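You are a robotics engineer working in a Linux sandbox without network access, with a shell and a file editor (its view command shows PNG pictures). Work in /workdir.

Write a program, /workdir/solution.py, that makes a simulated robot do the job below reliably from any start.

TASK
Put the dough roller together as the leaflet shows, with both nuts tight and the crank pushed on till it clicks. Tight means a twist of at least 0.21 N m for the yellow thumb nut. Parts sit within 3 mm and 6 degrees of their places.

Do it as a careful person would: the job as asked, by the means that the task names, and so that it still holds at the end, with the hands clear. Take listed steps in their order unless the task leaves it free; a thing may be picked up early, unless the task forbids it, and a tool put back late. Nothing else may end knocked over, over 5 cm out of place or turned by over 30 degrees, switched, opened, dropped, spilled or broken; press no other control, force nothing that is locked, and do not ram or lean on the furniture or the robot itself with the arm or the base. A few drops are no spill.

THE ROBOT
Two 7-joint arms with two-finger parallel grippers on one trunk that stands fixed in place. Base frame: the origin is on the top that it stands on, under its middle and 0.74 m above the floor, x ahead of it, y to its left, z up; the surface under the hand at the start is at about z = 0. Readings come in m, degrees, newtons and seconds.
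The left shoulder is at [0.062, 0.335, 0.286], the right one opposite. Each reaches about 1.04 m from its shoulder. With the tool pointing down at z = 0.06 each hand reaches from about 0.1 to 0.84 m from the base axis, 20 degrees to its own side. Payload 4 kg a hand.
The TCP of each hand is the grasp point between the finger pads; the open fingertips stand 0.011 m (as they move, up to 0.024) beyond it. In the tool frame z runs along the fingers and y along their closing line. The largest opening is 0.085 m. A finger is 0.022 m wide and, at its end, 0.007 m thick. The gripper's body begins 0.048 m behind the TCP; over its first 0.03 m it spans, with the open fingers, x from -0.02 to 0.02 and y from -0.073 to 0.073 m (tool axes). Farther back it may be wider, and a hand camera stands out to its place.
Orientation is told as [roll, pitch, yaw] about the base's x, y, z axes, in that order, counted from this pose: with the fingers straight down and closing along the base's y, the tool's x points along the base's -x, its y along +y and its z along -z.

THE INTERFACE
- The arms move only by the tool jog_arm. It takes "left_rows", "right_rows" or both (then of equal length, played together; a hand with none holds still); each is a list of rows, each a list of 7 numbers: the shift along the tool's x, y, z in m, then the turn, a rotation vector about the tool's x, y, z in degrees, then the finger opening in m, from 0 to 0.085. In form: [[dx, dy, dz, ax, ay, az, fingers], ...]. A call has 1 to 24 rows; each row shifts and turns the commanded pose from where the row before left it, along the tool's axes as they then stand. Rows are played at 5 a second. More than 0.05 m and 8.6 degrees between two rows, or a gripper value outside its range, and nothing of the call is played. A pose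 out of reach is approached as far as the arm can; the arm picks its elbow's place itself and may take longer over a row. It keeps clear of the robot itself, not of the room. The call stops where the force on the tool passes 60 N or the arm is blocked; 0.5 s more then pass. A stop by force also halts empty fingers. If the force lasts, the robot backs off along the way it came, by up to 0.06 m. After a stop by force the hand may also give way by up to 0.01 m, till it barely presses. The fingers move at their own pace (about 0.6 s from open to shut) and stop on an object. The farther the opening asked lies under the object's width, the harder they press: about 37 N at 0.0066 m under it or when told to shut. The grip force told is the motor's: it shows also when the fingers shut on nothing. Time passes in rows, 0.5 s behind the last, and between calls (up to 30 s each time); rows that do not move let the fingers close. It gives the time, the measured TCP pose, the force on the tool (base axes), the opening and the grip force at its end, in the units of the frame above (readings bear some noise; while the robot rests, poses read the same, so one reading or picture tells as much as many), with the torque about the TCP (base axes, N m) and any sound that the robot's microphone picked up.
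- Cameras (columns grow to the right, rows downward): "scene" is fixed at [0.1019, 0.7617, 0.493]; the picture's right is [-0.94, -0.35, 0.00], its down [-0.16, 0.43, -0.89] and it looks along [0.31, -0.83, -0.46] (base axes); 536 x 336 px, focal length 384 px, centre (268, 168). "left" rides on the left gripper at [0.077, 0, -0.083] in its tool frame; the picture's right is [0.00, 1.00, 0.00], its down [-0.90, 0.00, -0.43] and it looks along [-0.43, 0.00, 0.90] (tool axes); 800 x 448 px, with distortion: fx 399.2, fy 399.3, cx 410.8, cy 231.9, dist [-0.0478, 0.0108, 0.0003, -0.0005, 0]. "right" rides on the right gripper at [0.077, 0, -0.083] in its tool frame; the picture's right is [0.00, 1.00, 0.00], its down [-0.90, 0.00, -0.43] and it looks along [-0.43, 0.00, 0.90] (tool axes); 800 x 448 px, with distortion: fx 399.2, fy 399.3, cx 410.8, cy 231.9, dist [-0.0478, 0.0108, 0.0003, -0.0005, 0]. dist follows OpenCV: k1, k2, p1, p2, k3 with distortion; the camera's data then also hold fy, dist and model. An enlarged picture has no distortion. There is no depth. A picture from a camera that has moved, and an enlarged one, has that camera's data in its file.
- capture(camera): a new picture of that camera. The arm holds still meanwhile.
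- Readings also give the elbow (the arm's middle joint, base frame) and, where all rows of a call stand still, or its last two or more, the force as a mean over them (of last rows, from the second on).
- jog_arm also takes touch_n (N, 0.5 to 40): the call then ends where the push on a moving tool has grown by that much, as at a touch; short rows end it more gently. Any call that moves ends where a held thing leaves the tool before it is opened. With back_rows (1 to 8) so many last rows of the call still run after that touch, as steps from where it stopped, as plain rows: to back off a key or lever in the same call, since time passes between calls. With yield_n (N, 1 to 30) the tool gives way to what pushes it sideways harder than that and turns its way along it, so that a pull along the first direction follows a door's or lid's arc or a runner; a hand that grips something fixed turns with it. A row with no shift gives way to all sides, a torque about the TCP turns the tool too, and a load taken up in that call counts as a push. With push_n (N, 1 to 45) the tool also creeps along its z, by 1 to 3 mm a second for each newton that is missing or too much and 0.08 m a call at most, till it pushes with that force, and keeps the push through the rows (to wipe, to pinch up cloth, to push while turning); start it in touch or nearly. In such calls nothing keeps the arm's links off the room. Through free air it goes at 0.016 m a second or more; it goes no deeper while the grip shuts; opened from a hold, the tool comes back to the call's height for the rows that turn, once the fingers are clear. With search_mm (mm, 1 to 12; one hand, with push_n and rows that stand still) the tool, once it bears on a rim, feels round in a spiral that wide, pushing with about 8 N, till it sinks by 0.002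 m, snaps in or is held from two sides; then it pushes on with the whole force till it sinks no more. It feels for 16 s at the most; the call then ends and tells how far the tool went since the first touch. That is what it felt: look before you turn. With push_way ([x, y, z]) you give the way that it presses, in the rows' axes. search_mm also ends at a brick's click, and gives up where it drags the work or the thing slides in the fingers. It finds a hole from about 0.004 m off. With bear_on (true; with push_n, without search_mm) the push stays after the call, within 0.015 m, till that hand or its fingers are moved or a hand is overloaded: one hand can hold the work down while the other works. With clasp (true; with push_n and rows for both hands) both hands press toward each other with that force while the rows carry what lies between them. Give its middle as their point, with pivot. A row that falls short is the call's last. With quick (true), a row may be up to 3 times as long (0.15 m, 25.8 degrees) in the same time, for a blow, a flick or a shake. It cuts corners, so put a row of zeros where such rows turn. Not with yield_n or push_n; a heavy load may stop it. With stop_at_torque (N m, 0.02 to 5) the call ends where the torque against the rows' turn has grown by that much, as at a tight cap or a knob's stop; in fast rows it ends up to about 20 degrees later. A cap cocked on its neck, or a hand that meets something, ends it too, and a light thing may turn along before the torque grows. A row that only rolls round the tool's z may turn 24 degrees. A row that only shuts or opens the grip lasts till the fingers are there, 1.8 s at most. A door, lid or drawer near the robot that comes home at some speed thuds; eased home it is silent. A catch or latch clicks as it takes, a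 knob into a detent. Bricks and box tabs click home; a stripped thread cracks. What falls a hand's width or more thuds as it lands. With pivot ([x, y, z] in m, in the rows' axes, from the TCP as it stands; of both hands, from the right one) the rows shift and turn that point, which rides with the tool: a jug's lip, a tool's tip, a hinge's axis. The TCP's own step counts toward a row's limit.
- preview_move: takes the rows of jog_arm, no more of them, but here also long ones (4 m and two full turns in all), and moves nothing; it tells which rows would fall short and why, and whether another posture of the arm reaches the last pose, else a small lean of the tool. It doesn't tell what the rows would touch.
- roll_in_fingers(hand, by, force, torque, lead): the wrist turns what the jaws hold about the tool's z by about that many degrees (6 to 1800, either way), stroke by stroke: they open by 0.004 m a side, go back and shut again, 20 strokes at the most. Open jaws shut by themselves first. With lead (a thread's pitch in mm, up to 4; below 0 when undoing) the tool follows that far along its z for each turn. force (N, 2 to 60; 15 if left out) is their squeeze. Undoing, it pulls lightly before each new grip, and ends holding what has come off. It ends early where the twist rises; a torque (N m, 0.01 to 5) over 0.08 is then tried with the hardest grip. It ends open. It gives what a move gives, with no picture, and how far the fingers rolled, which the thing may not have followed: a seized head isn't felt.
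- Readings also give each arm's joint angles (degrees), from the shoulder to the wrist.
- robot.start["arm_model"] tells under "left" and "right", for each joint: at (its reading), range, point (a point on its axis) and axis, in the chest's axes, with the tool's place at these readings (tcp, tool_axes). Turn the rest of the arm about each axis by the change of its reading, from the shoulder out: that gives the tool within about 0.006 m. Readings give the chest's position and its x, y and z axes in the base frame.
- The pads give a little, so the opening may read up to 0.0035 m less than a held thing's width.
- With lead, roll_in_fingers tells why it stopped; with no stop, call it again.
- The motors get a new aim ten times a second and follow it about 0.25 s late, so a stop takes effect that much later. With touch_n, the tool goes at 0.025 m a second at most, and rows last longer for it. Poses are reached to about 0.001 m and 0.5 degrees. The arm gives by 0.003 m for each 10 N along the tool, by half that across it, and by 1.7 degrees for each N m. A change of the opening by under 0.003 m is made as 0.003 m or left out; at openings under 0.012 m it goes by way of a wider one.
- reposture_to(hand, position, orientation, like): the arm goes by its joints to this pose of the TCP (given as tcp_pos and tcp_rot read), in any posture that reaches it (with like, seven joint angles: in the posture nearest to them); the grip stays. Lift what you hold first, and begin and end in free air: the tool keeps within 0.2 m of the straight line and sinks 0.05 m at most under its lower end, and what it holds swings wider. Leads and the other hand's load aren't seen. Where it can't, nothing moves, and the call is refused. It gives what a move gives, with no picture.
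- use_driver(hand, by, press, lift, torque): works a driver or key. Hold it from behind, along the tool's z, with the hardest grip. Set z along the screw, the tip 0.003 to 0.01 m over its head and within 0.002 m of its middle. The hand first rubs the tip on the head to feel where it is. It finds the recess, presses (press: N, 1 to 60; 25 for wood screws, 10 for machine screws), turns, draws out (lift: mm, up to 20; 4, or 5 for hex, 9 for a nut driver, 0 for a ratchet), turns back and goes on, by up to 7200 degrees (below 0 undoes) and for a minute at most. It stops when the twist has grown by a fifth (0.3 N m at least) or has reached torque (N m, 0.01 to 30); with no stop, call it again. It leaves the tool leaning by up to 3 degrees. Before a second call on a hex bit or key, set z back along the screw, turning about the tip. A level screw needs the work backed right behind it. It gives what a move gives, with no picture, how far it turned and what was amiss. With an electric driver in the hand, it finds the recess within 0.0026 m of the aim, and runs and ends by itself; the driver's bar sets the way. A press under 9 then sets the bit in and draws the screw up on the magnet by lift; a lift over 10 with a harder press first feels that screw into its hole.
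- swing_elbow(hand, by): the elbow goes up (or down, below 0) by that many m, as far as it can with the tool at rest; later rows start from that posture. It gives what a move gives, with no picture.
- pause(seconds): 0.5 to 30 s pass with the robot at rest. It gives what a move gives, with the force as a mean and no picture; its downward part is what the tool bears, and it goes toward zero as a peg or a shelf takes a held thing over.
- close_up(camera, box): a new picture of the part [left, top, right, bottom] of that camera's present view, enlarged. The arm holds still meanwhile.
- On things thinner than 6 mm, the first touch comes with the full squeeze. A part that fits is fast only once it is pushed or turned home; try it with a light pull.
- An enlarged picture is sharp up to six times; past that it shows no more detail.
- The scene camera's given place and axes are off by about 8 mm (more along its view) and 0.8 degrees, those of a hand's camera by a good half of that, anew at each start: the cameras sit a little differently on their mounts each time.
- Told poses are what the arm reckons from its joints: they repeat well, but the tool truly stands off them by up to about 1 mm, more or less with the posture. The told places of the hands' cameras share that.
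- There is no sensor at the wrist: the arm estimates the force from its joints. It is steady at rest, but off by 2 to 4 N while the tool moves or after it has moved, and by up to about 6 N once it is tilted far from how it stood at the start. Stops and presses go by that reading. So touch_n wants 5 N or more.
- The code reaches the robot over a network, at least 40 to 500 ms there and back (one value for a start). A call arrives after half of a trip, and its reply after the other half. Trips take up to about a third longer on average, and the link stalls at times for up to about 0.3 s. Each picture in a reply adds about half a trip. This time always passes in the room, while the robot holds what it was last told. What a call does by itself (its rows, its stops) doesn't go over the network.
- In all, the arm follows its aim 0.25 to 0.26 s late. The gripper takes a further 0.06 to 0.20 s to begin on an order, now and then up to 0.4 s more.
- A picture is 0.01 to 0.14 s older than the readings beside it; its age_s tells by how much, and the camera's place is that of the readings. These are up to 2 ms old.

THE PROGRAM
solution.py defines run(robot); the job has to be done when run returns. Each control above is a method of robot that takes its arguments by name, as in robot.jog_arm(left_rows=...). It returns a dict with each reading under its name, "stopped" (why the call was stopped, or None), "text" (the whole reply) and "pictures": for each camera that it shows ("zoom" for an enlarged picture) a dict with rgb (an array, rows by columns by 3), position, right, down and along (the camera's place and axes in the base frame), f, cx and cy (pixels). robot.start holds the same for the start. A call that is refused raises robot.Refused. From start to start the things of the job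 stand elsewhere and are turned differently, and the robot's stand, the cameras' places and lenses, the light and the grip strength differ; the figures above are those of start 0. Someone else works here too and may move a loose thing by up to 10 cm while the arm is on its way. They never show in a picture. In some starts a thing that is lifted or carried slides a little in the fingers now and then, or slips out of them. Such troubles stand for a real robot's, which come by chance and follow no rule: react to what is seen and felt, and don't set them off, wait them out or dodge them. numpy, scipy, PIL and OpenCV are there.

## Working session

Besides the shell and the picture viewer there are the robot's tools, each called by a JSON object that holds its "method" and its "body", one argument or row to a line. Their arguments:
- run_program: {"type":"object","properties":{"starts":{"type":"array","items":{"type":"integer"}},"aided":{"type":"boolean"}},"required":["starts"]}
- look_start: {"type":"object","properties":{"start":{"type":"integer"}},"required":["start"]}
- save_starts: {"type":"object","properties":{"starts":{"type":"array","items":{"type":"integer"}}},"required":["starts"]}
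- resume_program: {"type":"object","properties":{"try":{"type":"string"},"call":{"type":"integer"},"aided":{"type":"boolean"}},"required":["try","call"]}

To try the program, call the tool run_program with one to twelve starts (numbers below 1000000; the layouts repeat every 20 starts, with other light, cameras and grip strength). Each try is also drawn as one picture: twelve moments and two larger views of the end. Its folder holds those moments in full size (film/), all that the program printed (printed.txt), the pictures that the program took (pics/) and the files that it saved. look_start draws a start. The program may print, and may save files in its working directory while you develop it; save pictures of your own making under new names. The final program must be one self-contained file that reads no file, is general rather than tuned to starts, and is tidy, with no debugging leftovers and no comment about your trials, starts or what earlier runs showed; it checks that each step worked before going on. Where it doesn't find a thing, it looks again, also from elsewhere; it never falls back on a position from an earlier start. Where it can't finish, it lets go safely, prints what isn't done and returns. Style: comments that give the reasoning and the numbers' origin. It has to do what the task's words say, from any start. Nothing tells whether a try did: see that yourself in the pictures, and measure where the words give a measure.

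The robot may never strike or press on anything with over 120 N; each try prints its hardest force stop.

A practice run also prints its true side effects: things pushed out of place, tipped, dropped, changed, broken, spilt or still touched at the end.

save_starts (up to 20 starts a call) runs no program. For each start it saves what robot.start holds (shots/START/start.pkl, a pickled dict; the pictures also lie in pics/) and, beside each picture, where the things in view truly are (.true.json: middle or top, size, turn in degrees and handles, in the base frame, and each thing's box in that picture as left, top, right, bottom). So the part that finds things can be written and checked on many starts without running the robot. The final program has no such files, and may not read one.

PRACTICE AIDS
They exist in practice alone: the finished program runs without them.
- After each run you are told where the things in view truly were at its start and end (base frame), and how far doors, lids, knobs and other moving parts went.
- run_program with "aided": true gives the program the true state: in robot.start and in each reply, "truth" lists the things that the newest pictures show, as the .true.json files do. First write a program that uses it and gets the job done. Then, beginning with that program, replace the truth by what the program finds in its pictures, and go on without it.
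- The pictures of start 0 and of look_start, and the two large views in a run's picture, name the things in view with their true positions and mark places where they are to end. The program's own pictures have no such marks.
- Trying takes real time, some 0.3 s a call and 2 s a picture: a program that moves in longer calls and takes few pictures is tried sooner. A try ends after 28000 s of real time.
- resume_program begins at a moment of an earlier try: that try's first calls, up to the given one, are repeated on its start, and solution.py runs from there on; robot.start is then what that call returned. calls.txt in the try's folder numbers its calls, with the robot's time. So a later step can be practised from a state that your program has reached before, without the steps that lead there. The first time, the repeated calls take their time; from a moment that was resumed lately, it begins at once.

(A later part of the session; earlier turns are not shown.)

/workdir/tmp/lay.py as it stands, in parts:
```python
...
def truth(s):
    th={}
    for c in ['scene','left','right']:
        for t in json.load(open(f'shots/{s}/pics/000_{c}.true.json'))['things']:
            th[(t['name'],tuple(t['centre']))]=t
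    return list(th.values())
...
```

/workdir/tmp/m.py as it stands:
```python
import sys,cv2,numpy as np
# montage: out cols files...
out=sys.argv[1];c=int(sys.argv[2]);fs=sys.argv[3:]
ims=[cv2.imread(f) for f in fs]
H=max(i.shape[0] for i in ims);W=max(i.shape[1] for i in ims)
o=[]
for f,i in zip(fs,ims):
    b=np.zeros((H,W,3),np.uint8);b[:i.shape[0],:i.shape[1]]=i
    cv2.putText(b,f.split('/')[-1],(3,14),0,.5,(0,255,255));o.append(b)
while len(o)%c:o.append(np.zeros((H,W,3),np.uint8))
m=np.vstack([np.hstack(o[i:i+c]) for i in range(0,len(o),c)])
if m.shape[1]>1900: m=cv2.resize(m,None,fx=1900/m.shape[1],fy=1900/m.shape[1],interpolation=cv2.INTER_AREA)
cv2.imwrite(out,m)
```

View /workdir/runs/004_start0/film.png

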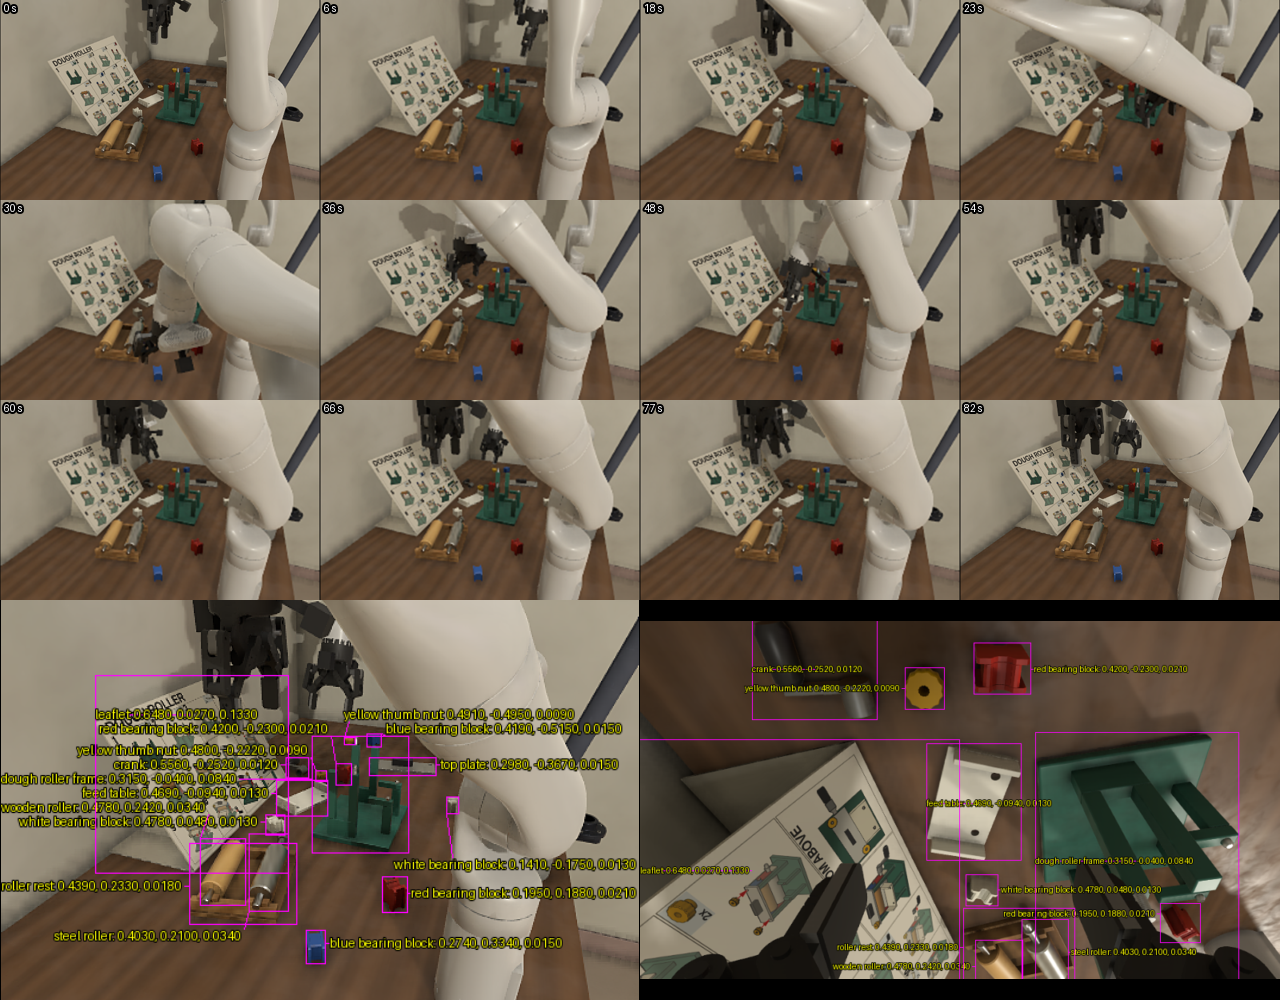

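View /workdir/tmp/a.png

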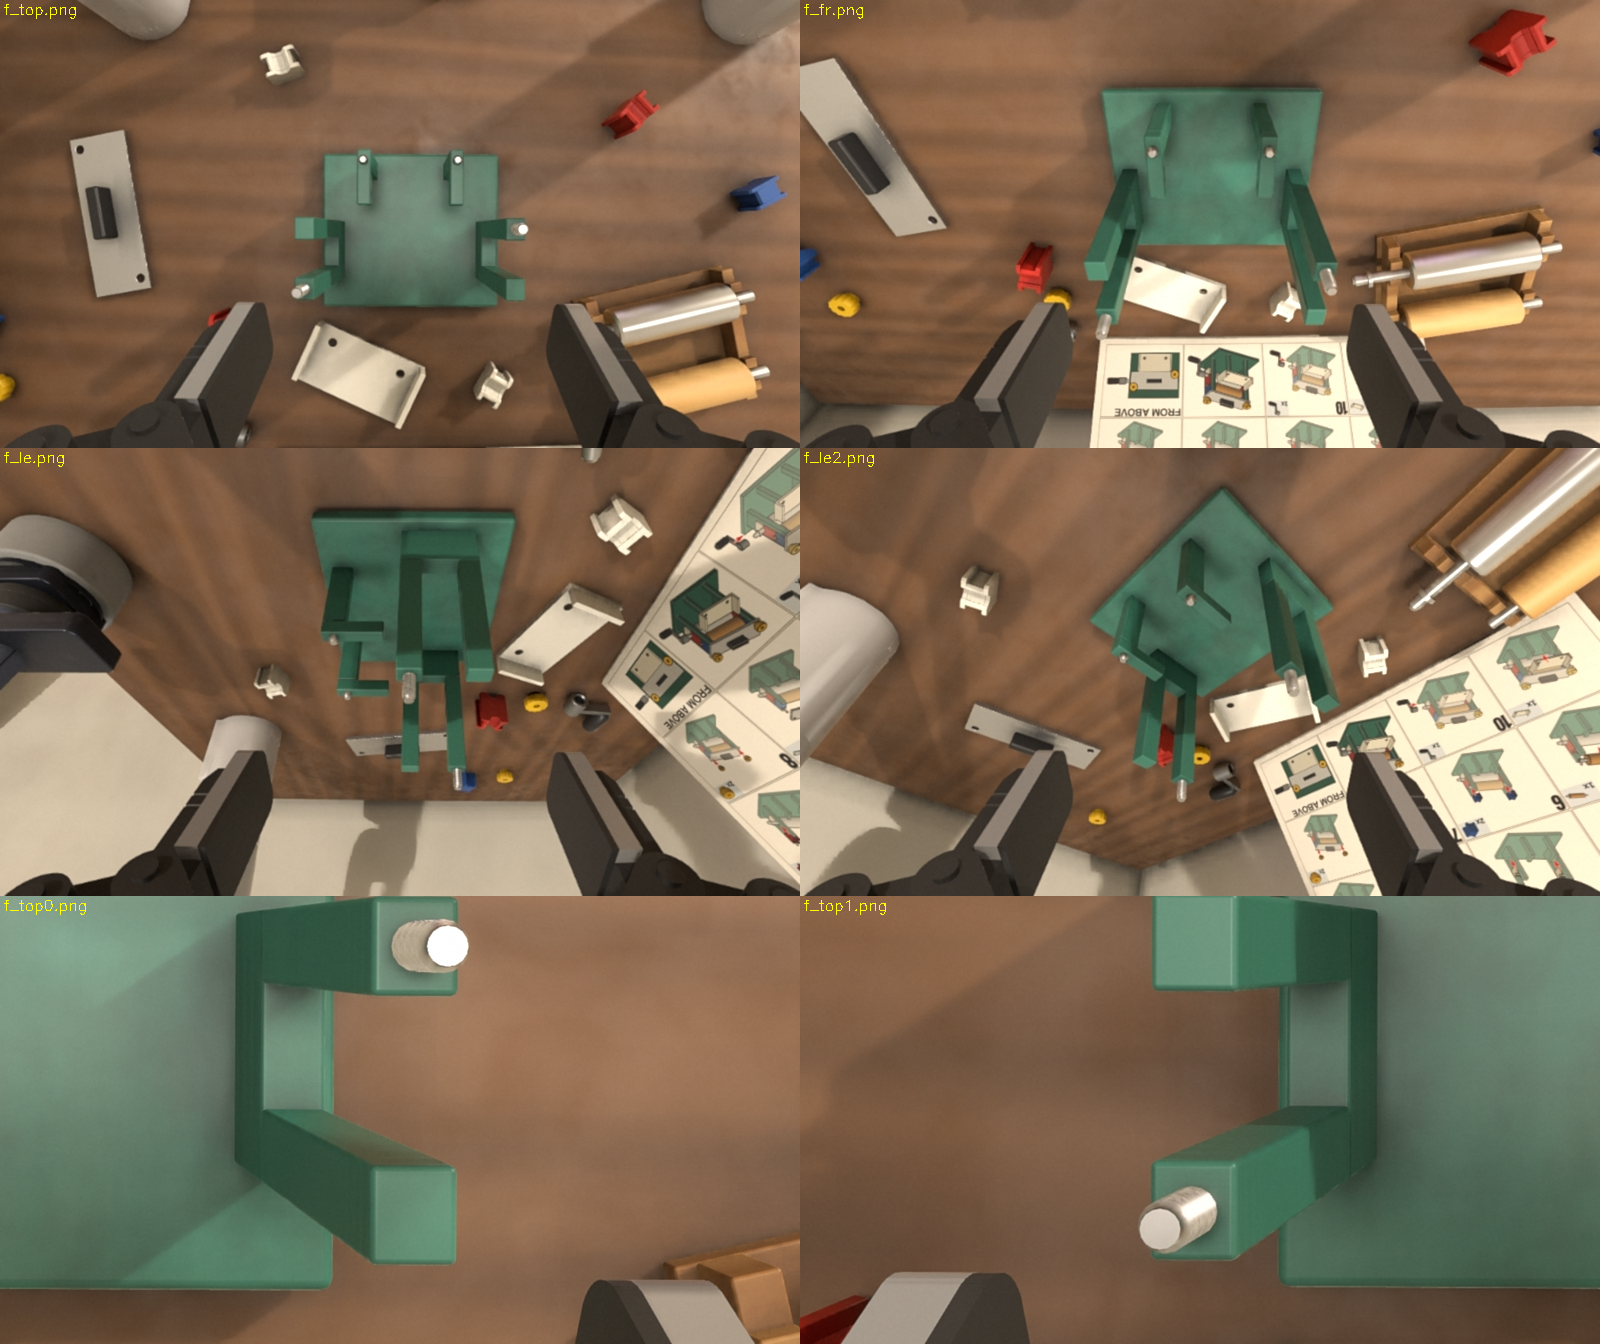

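View /workdir/tmp/b.png

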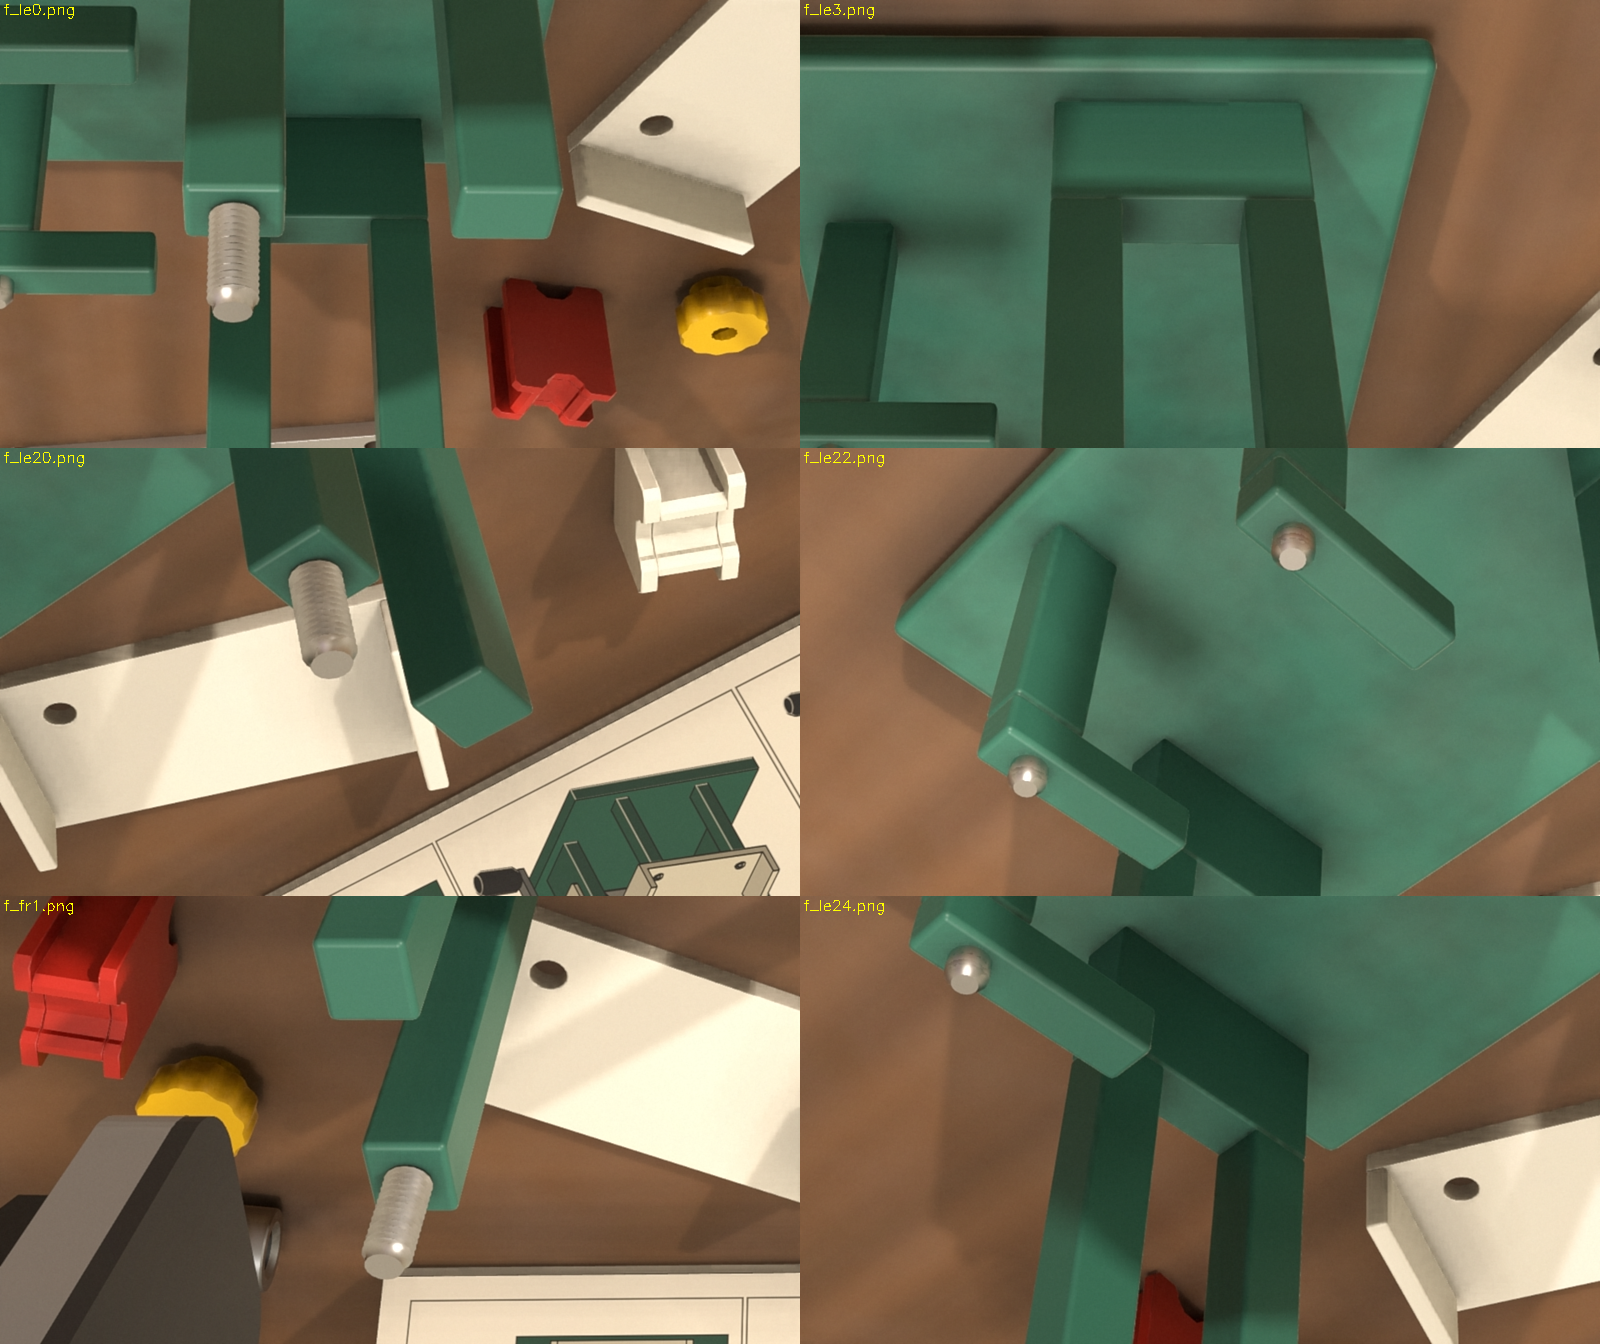

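```bash
cd /workdir; R=runs/004_start0; python3 tmp/m.py tmp/a.png 3 $R/red_*.png $R/blue_*.png $R/white_*.png $R/rest_*.png; python3 tmp/m.py tmp/b.png 3 $R/plate_*.png $R/nut_*.png $R/crank_*.png $R/feed_*.png
```

```text
(no output)
```

View /workdir/tmp/a.png

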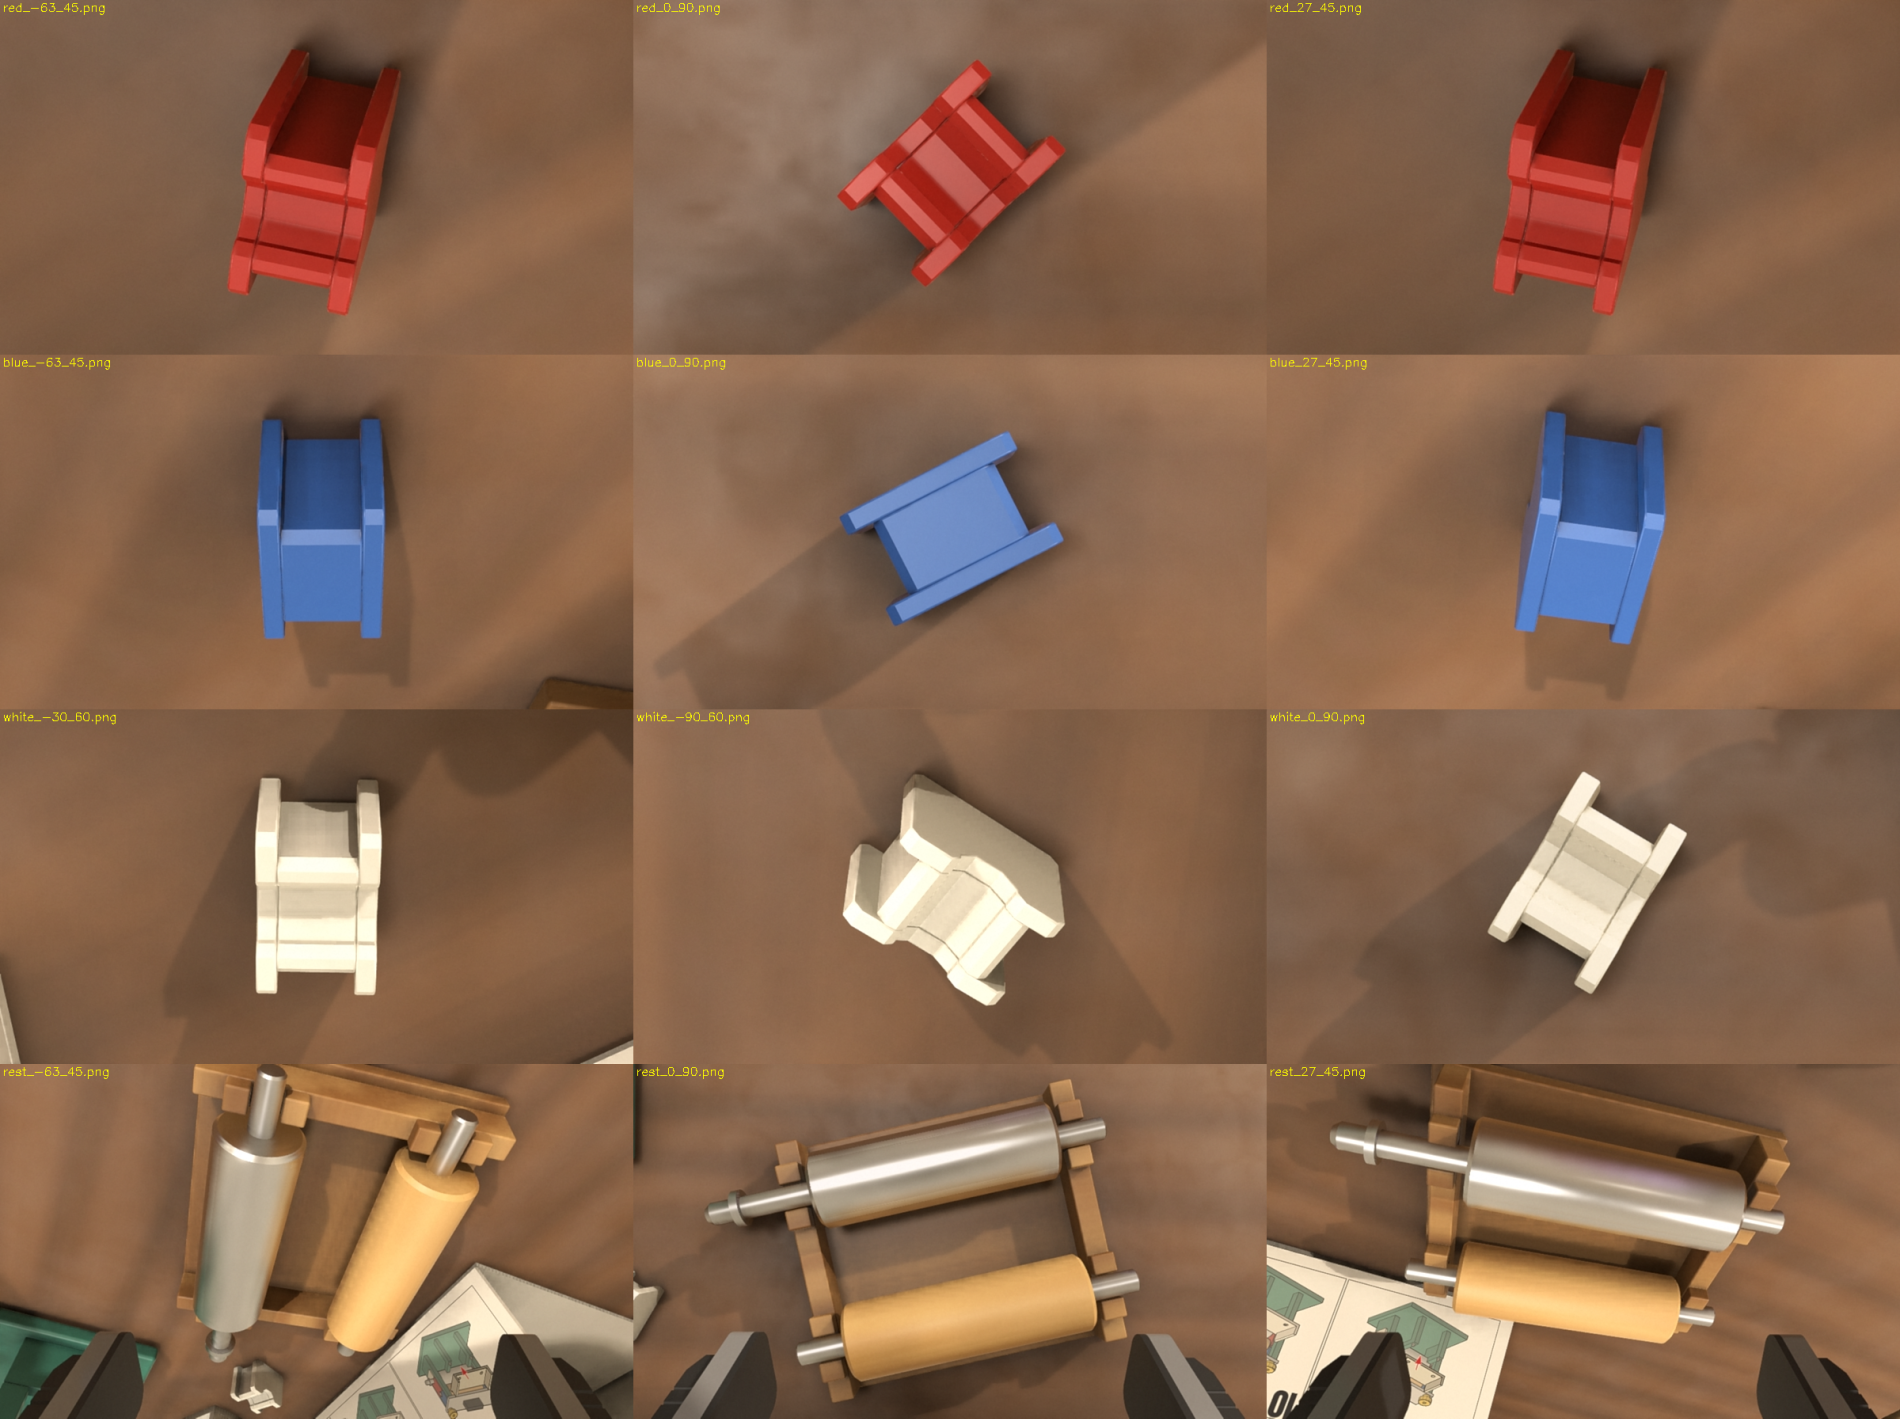

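View /workdir/tmp/b.png

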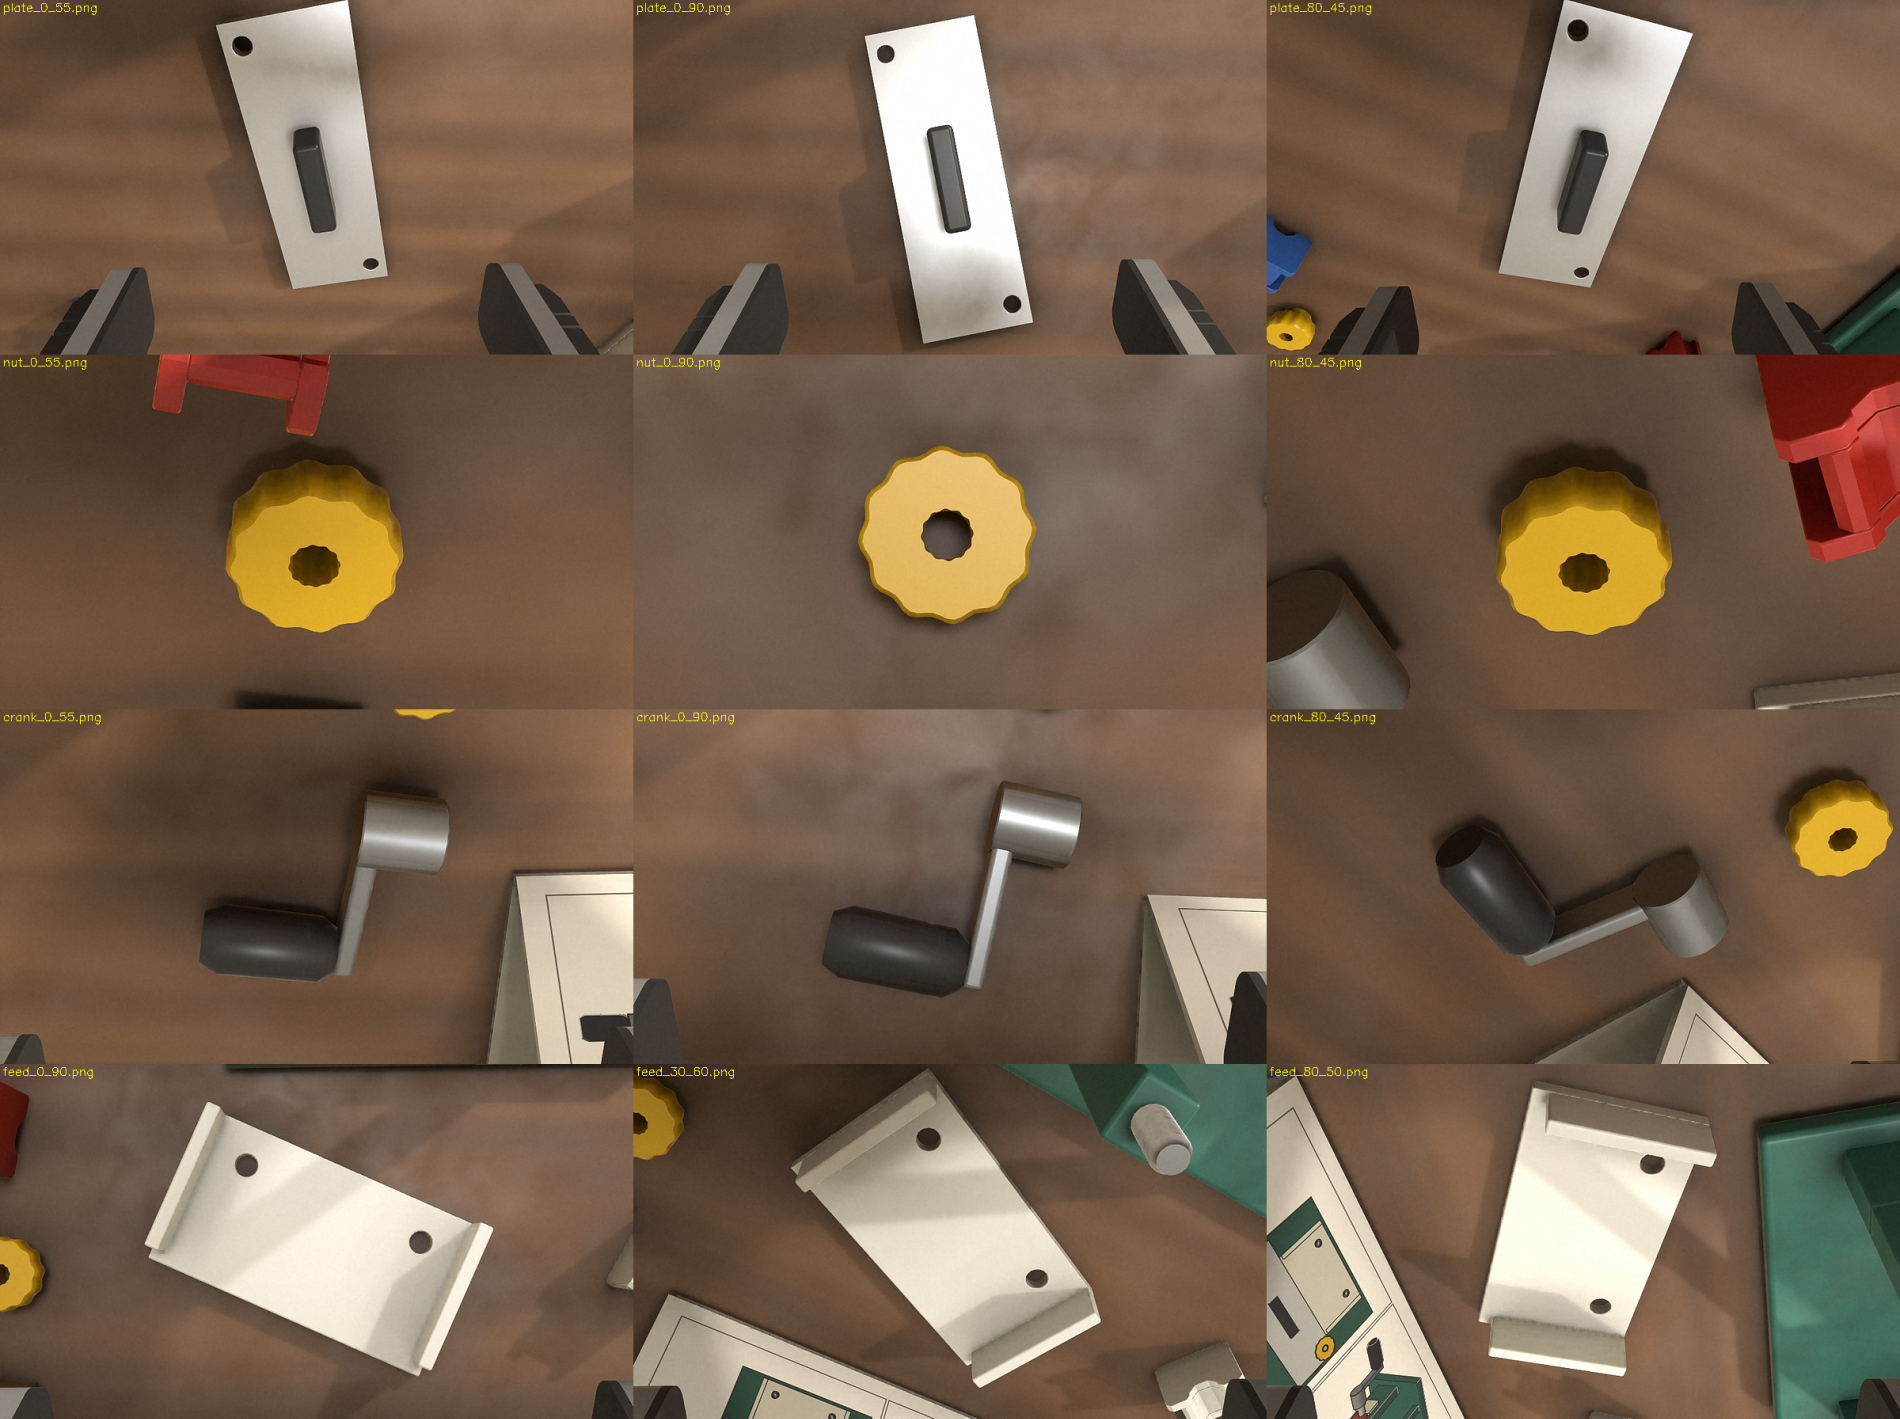

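```bash
cd /workdir; cat > tmp/kin.py <<'E'
import numpy as np,pickle,glob
from scipy.spatial.transform import Rotation as Rot
from base import *
def fk(m,q,chest):
    R=np.eye(3);t=np.zeros(3);pts=[];ax=[]
    for i in range(7):
        p=np.array(m['point'][i]);a=np.array(m['axis'][i]);a=a/np.linalg.norm(a)
        pts.append(R@p+t+chest);ax.append(R@a)
        Q=Rot.from_rotvec(a*np.radians(q[i]-m['at'][i])).as_matrix()
        t=R@(p-Q@p)+t;R=R@Q
    return R@np.array(m['tcp'])+t+chest,R@np.array(m['tool_axes']).T,np.array(pts),np.array(ax)
if __name__=='__main__':
    np.set_printoptions(precision=4,suppress=True,linewidth=200)
    d=pickle.load(open('shots/0/start.pkl','rb'));ch=np.array(d['chest position'])
    for h in('left','right'):
        p,R,pts,ax=fk(d['arm_model'][h],np.zeros(7),ch);print(h,p,R,pts,ax,sep='\n')
    for f in sorted(glob.glob('runs/004_start0/*.pkl'),key=lambda f:pickle.load(open(f,'rb'))['time']):
        r=pickle.load(open(f,'rb'))
        if f.split('/')[-1][:2]=='f_' and f[-5].isdigit() and 'le2.' not in f: continue
        print(f.split('/')[-1],list(r.keys())) if 'left_tcp_pos' not in r else None
        break
E
PYTHONPATH=tmp python3 tmp/kin.py; cat runs/004_start0/printed.txt | head -20; python3 - <<'E'
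import sys;sys.path.insert(0,'/workdir/tmp')
from lay import truth
import os;os.chdir('/workdir')
print(sorted({(t['name'],tuple(t['size']),t['tilt'],tuple(t['foot_top_z'])) for s in range(20) for t in truth(s)}))
import pickle
for s in range(20):
    d=pickle.load(open(f'shots/{s}/start.pkl','rb'))
    print(s,[(d['pictures'][h]['f'],d['pictures'][h]['cx'],d['pictures'][h]['cy'],d['pictures'][h]['rgb'].shape[:2],d['pictures'][h]['dist'][:2].tolist()) for h in('left','right')],d['arm_model']['left']['point'][0],d['left_joint angles'],d['right_joint angles'])
E
```

```text
right -> [ 0.35 -0.42  0.36] [0. 0. 0.] got [0.3498, -0.4198, 0.3604] [0.2, -0.3, 0.1] [1.0, -0.5, 0.8] 0.0852 t 1.6
left -> [ 0.3487 -0.04    0.3219] [ 0.  25.5  0. ] got [0.3479, -0.0399, 0.3216] [0.2, 25.5, 0.1] [0.2, 0.1, 0.3] 0.0852 t 3.0
left -> [ 0.2325 -0.04    0.2765] [ 0.  -9.4  0. ] got [0.2328, -0.0396, 0.2764] [-0.1, -9.5, -0.2] [1.5, -0.1, -0.5] 0.0852 t 5.6
left -> [0.315  0.1225 0.2549] [  0.  -29.4 -90. ] got [0.315, 0.1225, 0.2547] [-0.2, -29.8, -89.9] [2.1, 0.1, 0.7] 0.0852 t 12.1
left -> [0.2209 0.0541 0.2807] [ -0.  -19.4 -45. ] got [0.2207, 0.0535, 0.2813] [0.3, -19.6, -44.5] [2.2, 0.3, -0.3] 0.0852 t 14.9
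left -> [0.35 0.25 0.35] [0. 0. 0.] got [0.3521, 0.2494, 0.3493] [0.1, 0.3, -0.6] [1.4, -0.7, 0.0] 0.0852 t 18.0
left -> [0.2287 0.188  0.1729] [ 0.  25.5  0. ] got [0.2284, 0.1867, 0.1723] [0.2, 25.5, 0.1] [0.3, 0.1, 1.4] 0.0852 t 19.9
left -> [0.157  0.2625 0.1522] [  0.  -19.4 -63. ] got [0.1885, 0.2302, 0.1608] [-6.5, -0.6, -36.2] [0.8, -0.5, -0.3] 0.0852 t 22.1
left -> [0.1205 0.15   0.1522] [ -0.  -19.4  27. ] got [0.1885, 0.23, 0.1609] [-6.5, -0.5, -36.1] [0.8, -0.7, -0.3] 0.0852 t 23.0
left -> [0.3077 0.334  0.1669] [ 0.  25.5  0. ] got [0.3074, 0.3351, 0.1675] [-0.1, 25.4, 0.2] [1.4, -0.5, -1.5] 0.0852 t 25.0
left -> [0.236  0.4085 0.1462] [  0.  -19.4 -63. ] got [0.2367, 0.4088, 0.1459] [0.6, -19.5, -63.1] [2.4, 0.2, 1.3] 0.0852 t 27.8
left -> [0.1995 0.296  0.1462] [ -0.  -19.4  27. ] got [0.232, 0.3951, 0.1467] [0.0, -19.1, -52.2] [2.4, -0.7, 0.3] 0.0852 t 29.5
left -> [0.5117 0.048  0.2049] [ 0.  25.5  0. ] got [0.5131, 0.0496, 0.2071] [-0.2, 25.1, 0.0] [0.2, -0.6, -0.8] 0.0852 t 33.6
left -> [0.4202 0.0814 0.196 ] [  0.   -4.5 -30. ] got [0.4207, 0.0801, 0.1964] [-0.1, -4.3, -29.7] [2.1, -1.4, -0.2] 0.0852 t 36.4
left -> [0.478  0.1148 0.196 ] [  0.   -4.5 -90. ] got [0.4726, 0.1121, 0.1957] [0.0, -4.7, -85.3] [-0.5, 0.2, -0.5] 0.0852 t 39.2
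left -> [0.4727 0.233  0.1819] [ 0.  25.5  0. ] got [0.4725, 0.2328, 0.1826] [0.3, 25.4, 0.3] [1.3, 0.3, 0.1] 0.0852 t 42.4
left -> [0.401  0.3075 0.1612] [  0.  -19.4 -63. ] got [0.4013, 0.3078, 0.1614] [0.2, -19.5, -63.3] [1.6, -1.2, 0.3] 0.0852 t 45.2
left -> [0.3645 0.195  0.1612] [ -0.  -19.4  27. ] got [0.3648, 0.1955, 0.1613] [0.2, -19.5, 27.0] [1.5, 0.1, 0.6] 0.0852 t 48.4
left -> [0.35 0.33 0.35] [0. 0. 0.] got [0.3504, 0.3303, 0.3497] [-0.3, 0.1, 0.1] [1.6, -0.7, 0.0] 0.0852 t 50.7
right -> [ 0.3317 -0.367   0.1669] [ 0.  25.5  0. ] got [0.3307, -0.3672, 0.1661] [-0.2, 25.9, 0.0] [0.1, -0.9, 0.6] 0.0852 t 52.5
[('blue bearing block', (0.023, 0.036, 0.029), 0, (0.0, 0.029)), ('crank', (0.074, 0.024, 0.07), 89, (-0.001, 0.025)), ('dough roller frame', (0.184, 0.16, 0.168), 0, (0.0, 0.168)), ('feed table', (0.124, 0.068, 0.026), 0, (0.0, 0.026)), ('leaflet', (0.42, 0.193, 0.265), 0, (0.0, 0.265)), ('red bearing block', (0.023, 0.036, 0.043), 0, (0.0, 0.043)), ('roller rest', (0.17, 0.14, 0.036), 0, (0.0, 0.036)), ('steel roller', (0.039, 0.039, 0.208), 90, (0.014, 0.054)), ('top plate', (0.174, 0.062, 0.029), 0, (0.0, 0.029)), ('white bearing block', (0.023, 0.036, 0.027), 0, (0.0, 0.027)), ('wooden roller', (0.039, 0.039, 0.178), 90, (0.014, 0.054)), ('yellow thumb nut', (0.03, 0.03, 0.018), 0, (0.0, 0.018))]
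0 [(399.2, 410.8, 231.9, (448, 800), [-0.0478, 0.0108]), (399.2, 410.8, 231.9, (448, 800), [-0.0478, 0.0108])] [0.06, 0.33, -0.1283] [22.8, 14.1, -22.1, 86.4, 5.3, 80.4, 134.9] [-36.5, 26.0, -69.3, 79.9, 24.2, 90.2, 149.3]
1 [(399.2, 410.8, 231.9, (448, 800), [-0.0478, 0.0108]), (399.2, 410.8, 231.9, (448, 800), [-0.0478, 0.0108])] [0.06, 0.33, -0.1283] [13.2, 35.3, -30.0, 59.1, 16.7, 89.3, 141.4] [47.8, 22.8, 88.9, 100.9, -23.2, 79.5, -134.5]
2 [(399.2, 410.8, 231.9, (448, 800), [-0.0478, 0.0108]), (399.2, 410.8, 231.9, (448, 800), [-0.0478, 0.0108])] [0.06, 0.33, -0.1283] [-4.9, 9.2, -26.9, 94.1, 4.3, 77.5, 157.4] [-11.8, 17.7, -46.2, 90.3, 13.0, 77.6, 144.2]
3 [(399.2, 410.8, 231.9, (448, 800), [-0.0478, 0.0108]), (399.2, 410.8, 231.9, (448, 800), [-0.0478, 0.0108])] [0.06, 0.33, -0.1283] [-31.5, 16.7, -47.6, 87.0, 12.5, 81.8, 163.3] [34.6, 14.9, -9.4, 80.3, 2.4, 84.9, 136.1]
4 [(399.2, 410.8, 231.9, (448, 800), [-0.0478, 0.0108]), (399.2, 410.8, 231.9, (448, 800), [-0.0478, 0.0108])] [0.06, 0.33, -0.1283] [117.9, -46.2, 78.1, 93.9, 45.3, 95.8, 140.9] [20.8, 27.2, -21.5, 81.5, 10.2, 73.1, 136.9]
5 [(399.2, 410.8, 231.9, (448, 800), [-0.0478, 0.0108]), (399.2, 410.8, 231.9, (448, 800), [-0.0478, 0.0108])] [0.06, 0.33, -0.1283] [18.8, 9.7, -21.5, 86.4, 3.6, 84.5, 139.6] [-32.5, 20.7, -73.1, 86.3, 19.8, 87.6, 139.6]
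6 [(399.2, 410.8, 231.9, (448, 800), [-0.0478, 0.0108]), (399.2, 410.8, 231.9, (448, 800), [-0.0478, 0.0108])] [0.06, 0.33, -0.1283] [125.7, -45.9, 68.2, 88.4, 44.1, 106.6, 129.7] [35.6, 16.5, -8.8, 85.4, 2.5, 78.2, 135.3]
7 [(399.2, 410.8, 231.9, (448, 800), [-0.0478, 0.0108]), (399.2, 410.8, 231.9, (448, 800), [-0.0478, 0.0108])] [0.06, 0.33, -0.1283] [11.5, 19.4, 34.7, 83.9, -11.1, 80.2, -156.4] [29.4, 22.2, -4.8, 77.9, 1.7, 79.9, 145.8]
8 [(399.2, 410.8, 231.9, (448, 800), [-0.0478, 0.0108]), (399.2, 410.8, 231.9, (448, 800), [-0.0478, 0.0108])] [0.06, 0.33, -0.1283] [12.7, 23.7, -28.3, 81.0, 11.2, 78.1, 138.7] [-45.4, 39.1, -87.6, 93.2, 39.2, 86.0, 135.2]
9 [(399.2, 410.8, 231.9, (448, 800), [-0.0478, 0.0108]), (399.2, 410.8, 231.9, (448, 800), [-0.0478, 0.0108])] [0.06, 0.33, -0.1283] [-0.3, 7.4, 26.2, 93.7, -3.3, 79.7, -153.1] [51.8, 24.5, 4.0, 76.9, -1.7, 78.7, 132.2]
10 [(399.2, 410.8, 231.9, (448, 800), [-0.0478, 0.0108]), (399.2, 410.8, 231.9, (448, 800), [-0.0478, 0.0108])] [0.06, 0.33, -0.1283] [-40.0, 28.1, -71.3, 88.6, 26.8, 82.7, 147.2] [-3.6, 19.2, -40.3, 86.5, 12.6, 78.8, 142.3]
11 [(399.2, 410.8, 231.9, (448, 800), [-0.0478, 0.0108]), (399.2, 410.8, 231.9, (448, 800), [-0.0478, 0.0108])] [0.06, 0.33, -0.1283] [31.0, 25.9, -9.4, 61.7, 4.1, 92.7, 140.7] [120.3, -40.5, 77.2, 95.5, 39.4, 94.0, 136.2]
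12 [(399.2, 410.8, 231.9, (448, 800), [-0.0478, 0.0108]), (399.2, 410.8, 231.9, (448, 800), [-0.0478, 0.0108])] [0.06, 0.33, -0.1283] [10.6, 35.8, -30.2, 69.6, 17.5, 79.0, 140.7] [121.7, -41.5, 77.0, 95.4, 40.4, 94.4, 134.9]
13 [(399.2, 410.8, 231.9, (448, 800), [-0.0478, 0.0108]), (399.2, 410.8, 231.9, (448, 800), [-0.0478, 0.0108])] [0.06, 0.33, -0.1283] [-35.4, 44.4, -75.8, 79.3, 42.7, 87.8, 143.0] [28.6, 12.9, -14.4, 80.9, 3.2, 86.6, 137.2]
14 [(399.2, 410.8, 231.9, (448, 800), [-0.0478, 0.0108]), (399.2, 410.8, 231.9, (448, 800), [-0.0478, 0.0108])] [0.06, 0.33, -0.1283] [24.0, 23.7, -16.5, 65.7, 6.6, 91.3, 140.9] [-46.2, 38.0, -87.9, 92.1, 38.0, 87.0, 136.6]
15 [(399.2, 410.8, 231.9, (448, 800), [-0.0478, 0.0108]), (399.2, 410.8, 231.9, (448, 800), [-0.0478, 0.0108])] [0.06, 0.33, -0.1283] [8.8, 18.3, 43.0, 94.6, -13.0, 72.1, -143.2] [42.1, 18.5, -3.2, 81.3, 1.1, 80.2, 134.7]
16 [(399.2, 410.8, 231.9, (448, 800), [-0.0478, 0.0108]), (399.2, 410.8, 231.9, (448, 800), [-0.0478, 0.0108])] [0.06, 0.33, -0.1283] [-30.3, 24.0, -60.2, 79.4, 20.7, 88.4, 151.7] [17.7, 23.7, -23.4, 75.9, 9.3, 82.2, 139.4]
17 [(399.2, 410.8, 231.9, (448, 800), [-0.0478, 0.0108]), (399.2, 410.8, 231.9, (448, 800), [-0.0478, 0.0108])] [0.06, 0.33, -0.1283] [-36.9, 28.1, -67.5, 89.9, 26.3, 79.7, 147.1] [16.8, 22.8, -22.5, 79.4, 8.7, 79.4, 140.8]
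18 [(399.2, 410.8, 231.9, (448, 800), [-0.0478, 0.0108]), (399.2, 410.8, 231.9, (448, 800), [-0.0478, 0.0108])] [0.06, 0.33, -0.1283] [-14.5, 11.6, -39.3, 96.7, 7.6, 74.4, 153.7] [-3.5, 19.8, -40.0, 89.2, 12.9, 75.7, 141.9]
19 [(399.2, 410.8, 231.9, (448, 800), [-0.0478, 0.0108]), (399.2, 410.8, 231.9, (448, 800), [-0.0478, 0.0108])] [0.06, 0.33, -0.1283] [-4.0, 14.3, -35.3, 83.0, 8.3, 85.2, 148.8] [-36.8, 32.8, -75.5, 86.5, 31.8, 85.1, 140.9]Traceback (most recent call last):
  File "/workdir/tmp/kin.py", line 3, in <module>
    from base import *
  File "/workdir/tmp/base.py", line 1, in <module>
    import numpy as np, cv2, pickle
ModuleNotFoundError: No module named 'cv2'
```

```bash
cd /workdir; echo $PYTHONPATH; python3 tmp/kin.py; python3 - <<'E'
import pickle
r=pickle.load(open('/workdir/runs/004_start0/f_top.pkl','rb'));print(r.keys(),r['text'],r['truth'][:1])
E
```

```text
left
[0.0602 0.3288 1.3305]
[[-1.     -0.0002  0.0001]
 [ 0.0002 -1.      0.    ]
 [ 0.0001  0.      1.    ]]
[[0.0601 0.33   0.1576]
 [0.0601 0.3354 0.2859]
 [0.0601 0.3418 0.4963]
 [0.0601 0.3354 0.7068]
 [0.0602 0.3291 0.9151]
 [0.0602 0.3289 1.021 ]
 [0.0602 0.3287 1.1885]]
[[ 0.      0.     -1.    ]
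 [-0.0001  1.      0.    ]
 [ 0.      0.      1.    ]
 [ 0.      1.     -0.    ]
 [ 0.0001  0.      1.    ]
 [ 0.0001  1.     -0.    ]
 [ 0.0001  0.      1.    ]]
right
[ 0.0601 -0.3286  1.3305]
[[-1.     -0.0001 -0.0001]
 [ 0.0001 -1.     -0.    ]
 [-0.0001 -0.      1.    ]]
[[ 0.0601 -0.33    0.1576]
 [ 0.0601 -0.3354  0.2859]
 [ 0.06   -0.3418  0.4963]
 [ 0.0601 -0.3354  0.7067]
 [ 0.0601 -0.3291  0.9151]
 [ 0.06   -0.3289  1.021 ]
 [ 0.0601 -0.3287  1.1885]]
[[ 0.      0.      1.    ]
 [-0.0001  1.      0.    ]
 [ 0.      0.     -1.    ]
 [-0.0001  1.      0.0001]
 [ 0.0001 -0.     -1.    ]
 [-0.      1.      0.0001]
 [ 0.0001  0.     -1.    ]]
dict_keys(['stopped', 'text', 'taken', 'truth', 'pictures']) taken [{'name': 'white bearing block', 'centre': [0.478, 0.048, 0.013], 'size': [0.023, 0.036, 0.027], 'yaw': 60.0, 'tilt': 0, 'foot_top_z': [0.0, 0.027]}]Traceback (most recent call last):
  File "/workdir/tmp/kin.py", line 17, in <module>
    for f in sorted(glob.glob('runs/004_start0/*.pkl'),key=lambda f:pickle.load(open(f,'rb'))['time']):
             ~~~~~~^^^^^^^^^^^^^^^^^^^^^^^^^^^^^^^^^^^^^^^^^^^^^^^^^^^^^^^^^^^^^^^^^^^^^^^^^^^^^^^^^^^
  File "/workdir/tmp/kin.py", line 17, in <lambda>
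    for f in sorted(glob.glob('runs/004_start0/*.pkl'),key=lambda f:pickle.load(open(f,'rb'))['time']):
                                                                    ~~~~~~~~~~~~~~~~~~~~~~~~~^^^^^^^^
KeyError: 'time'
```

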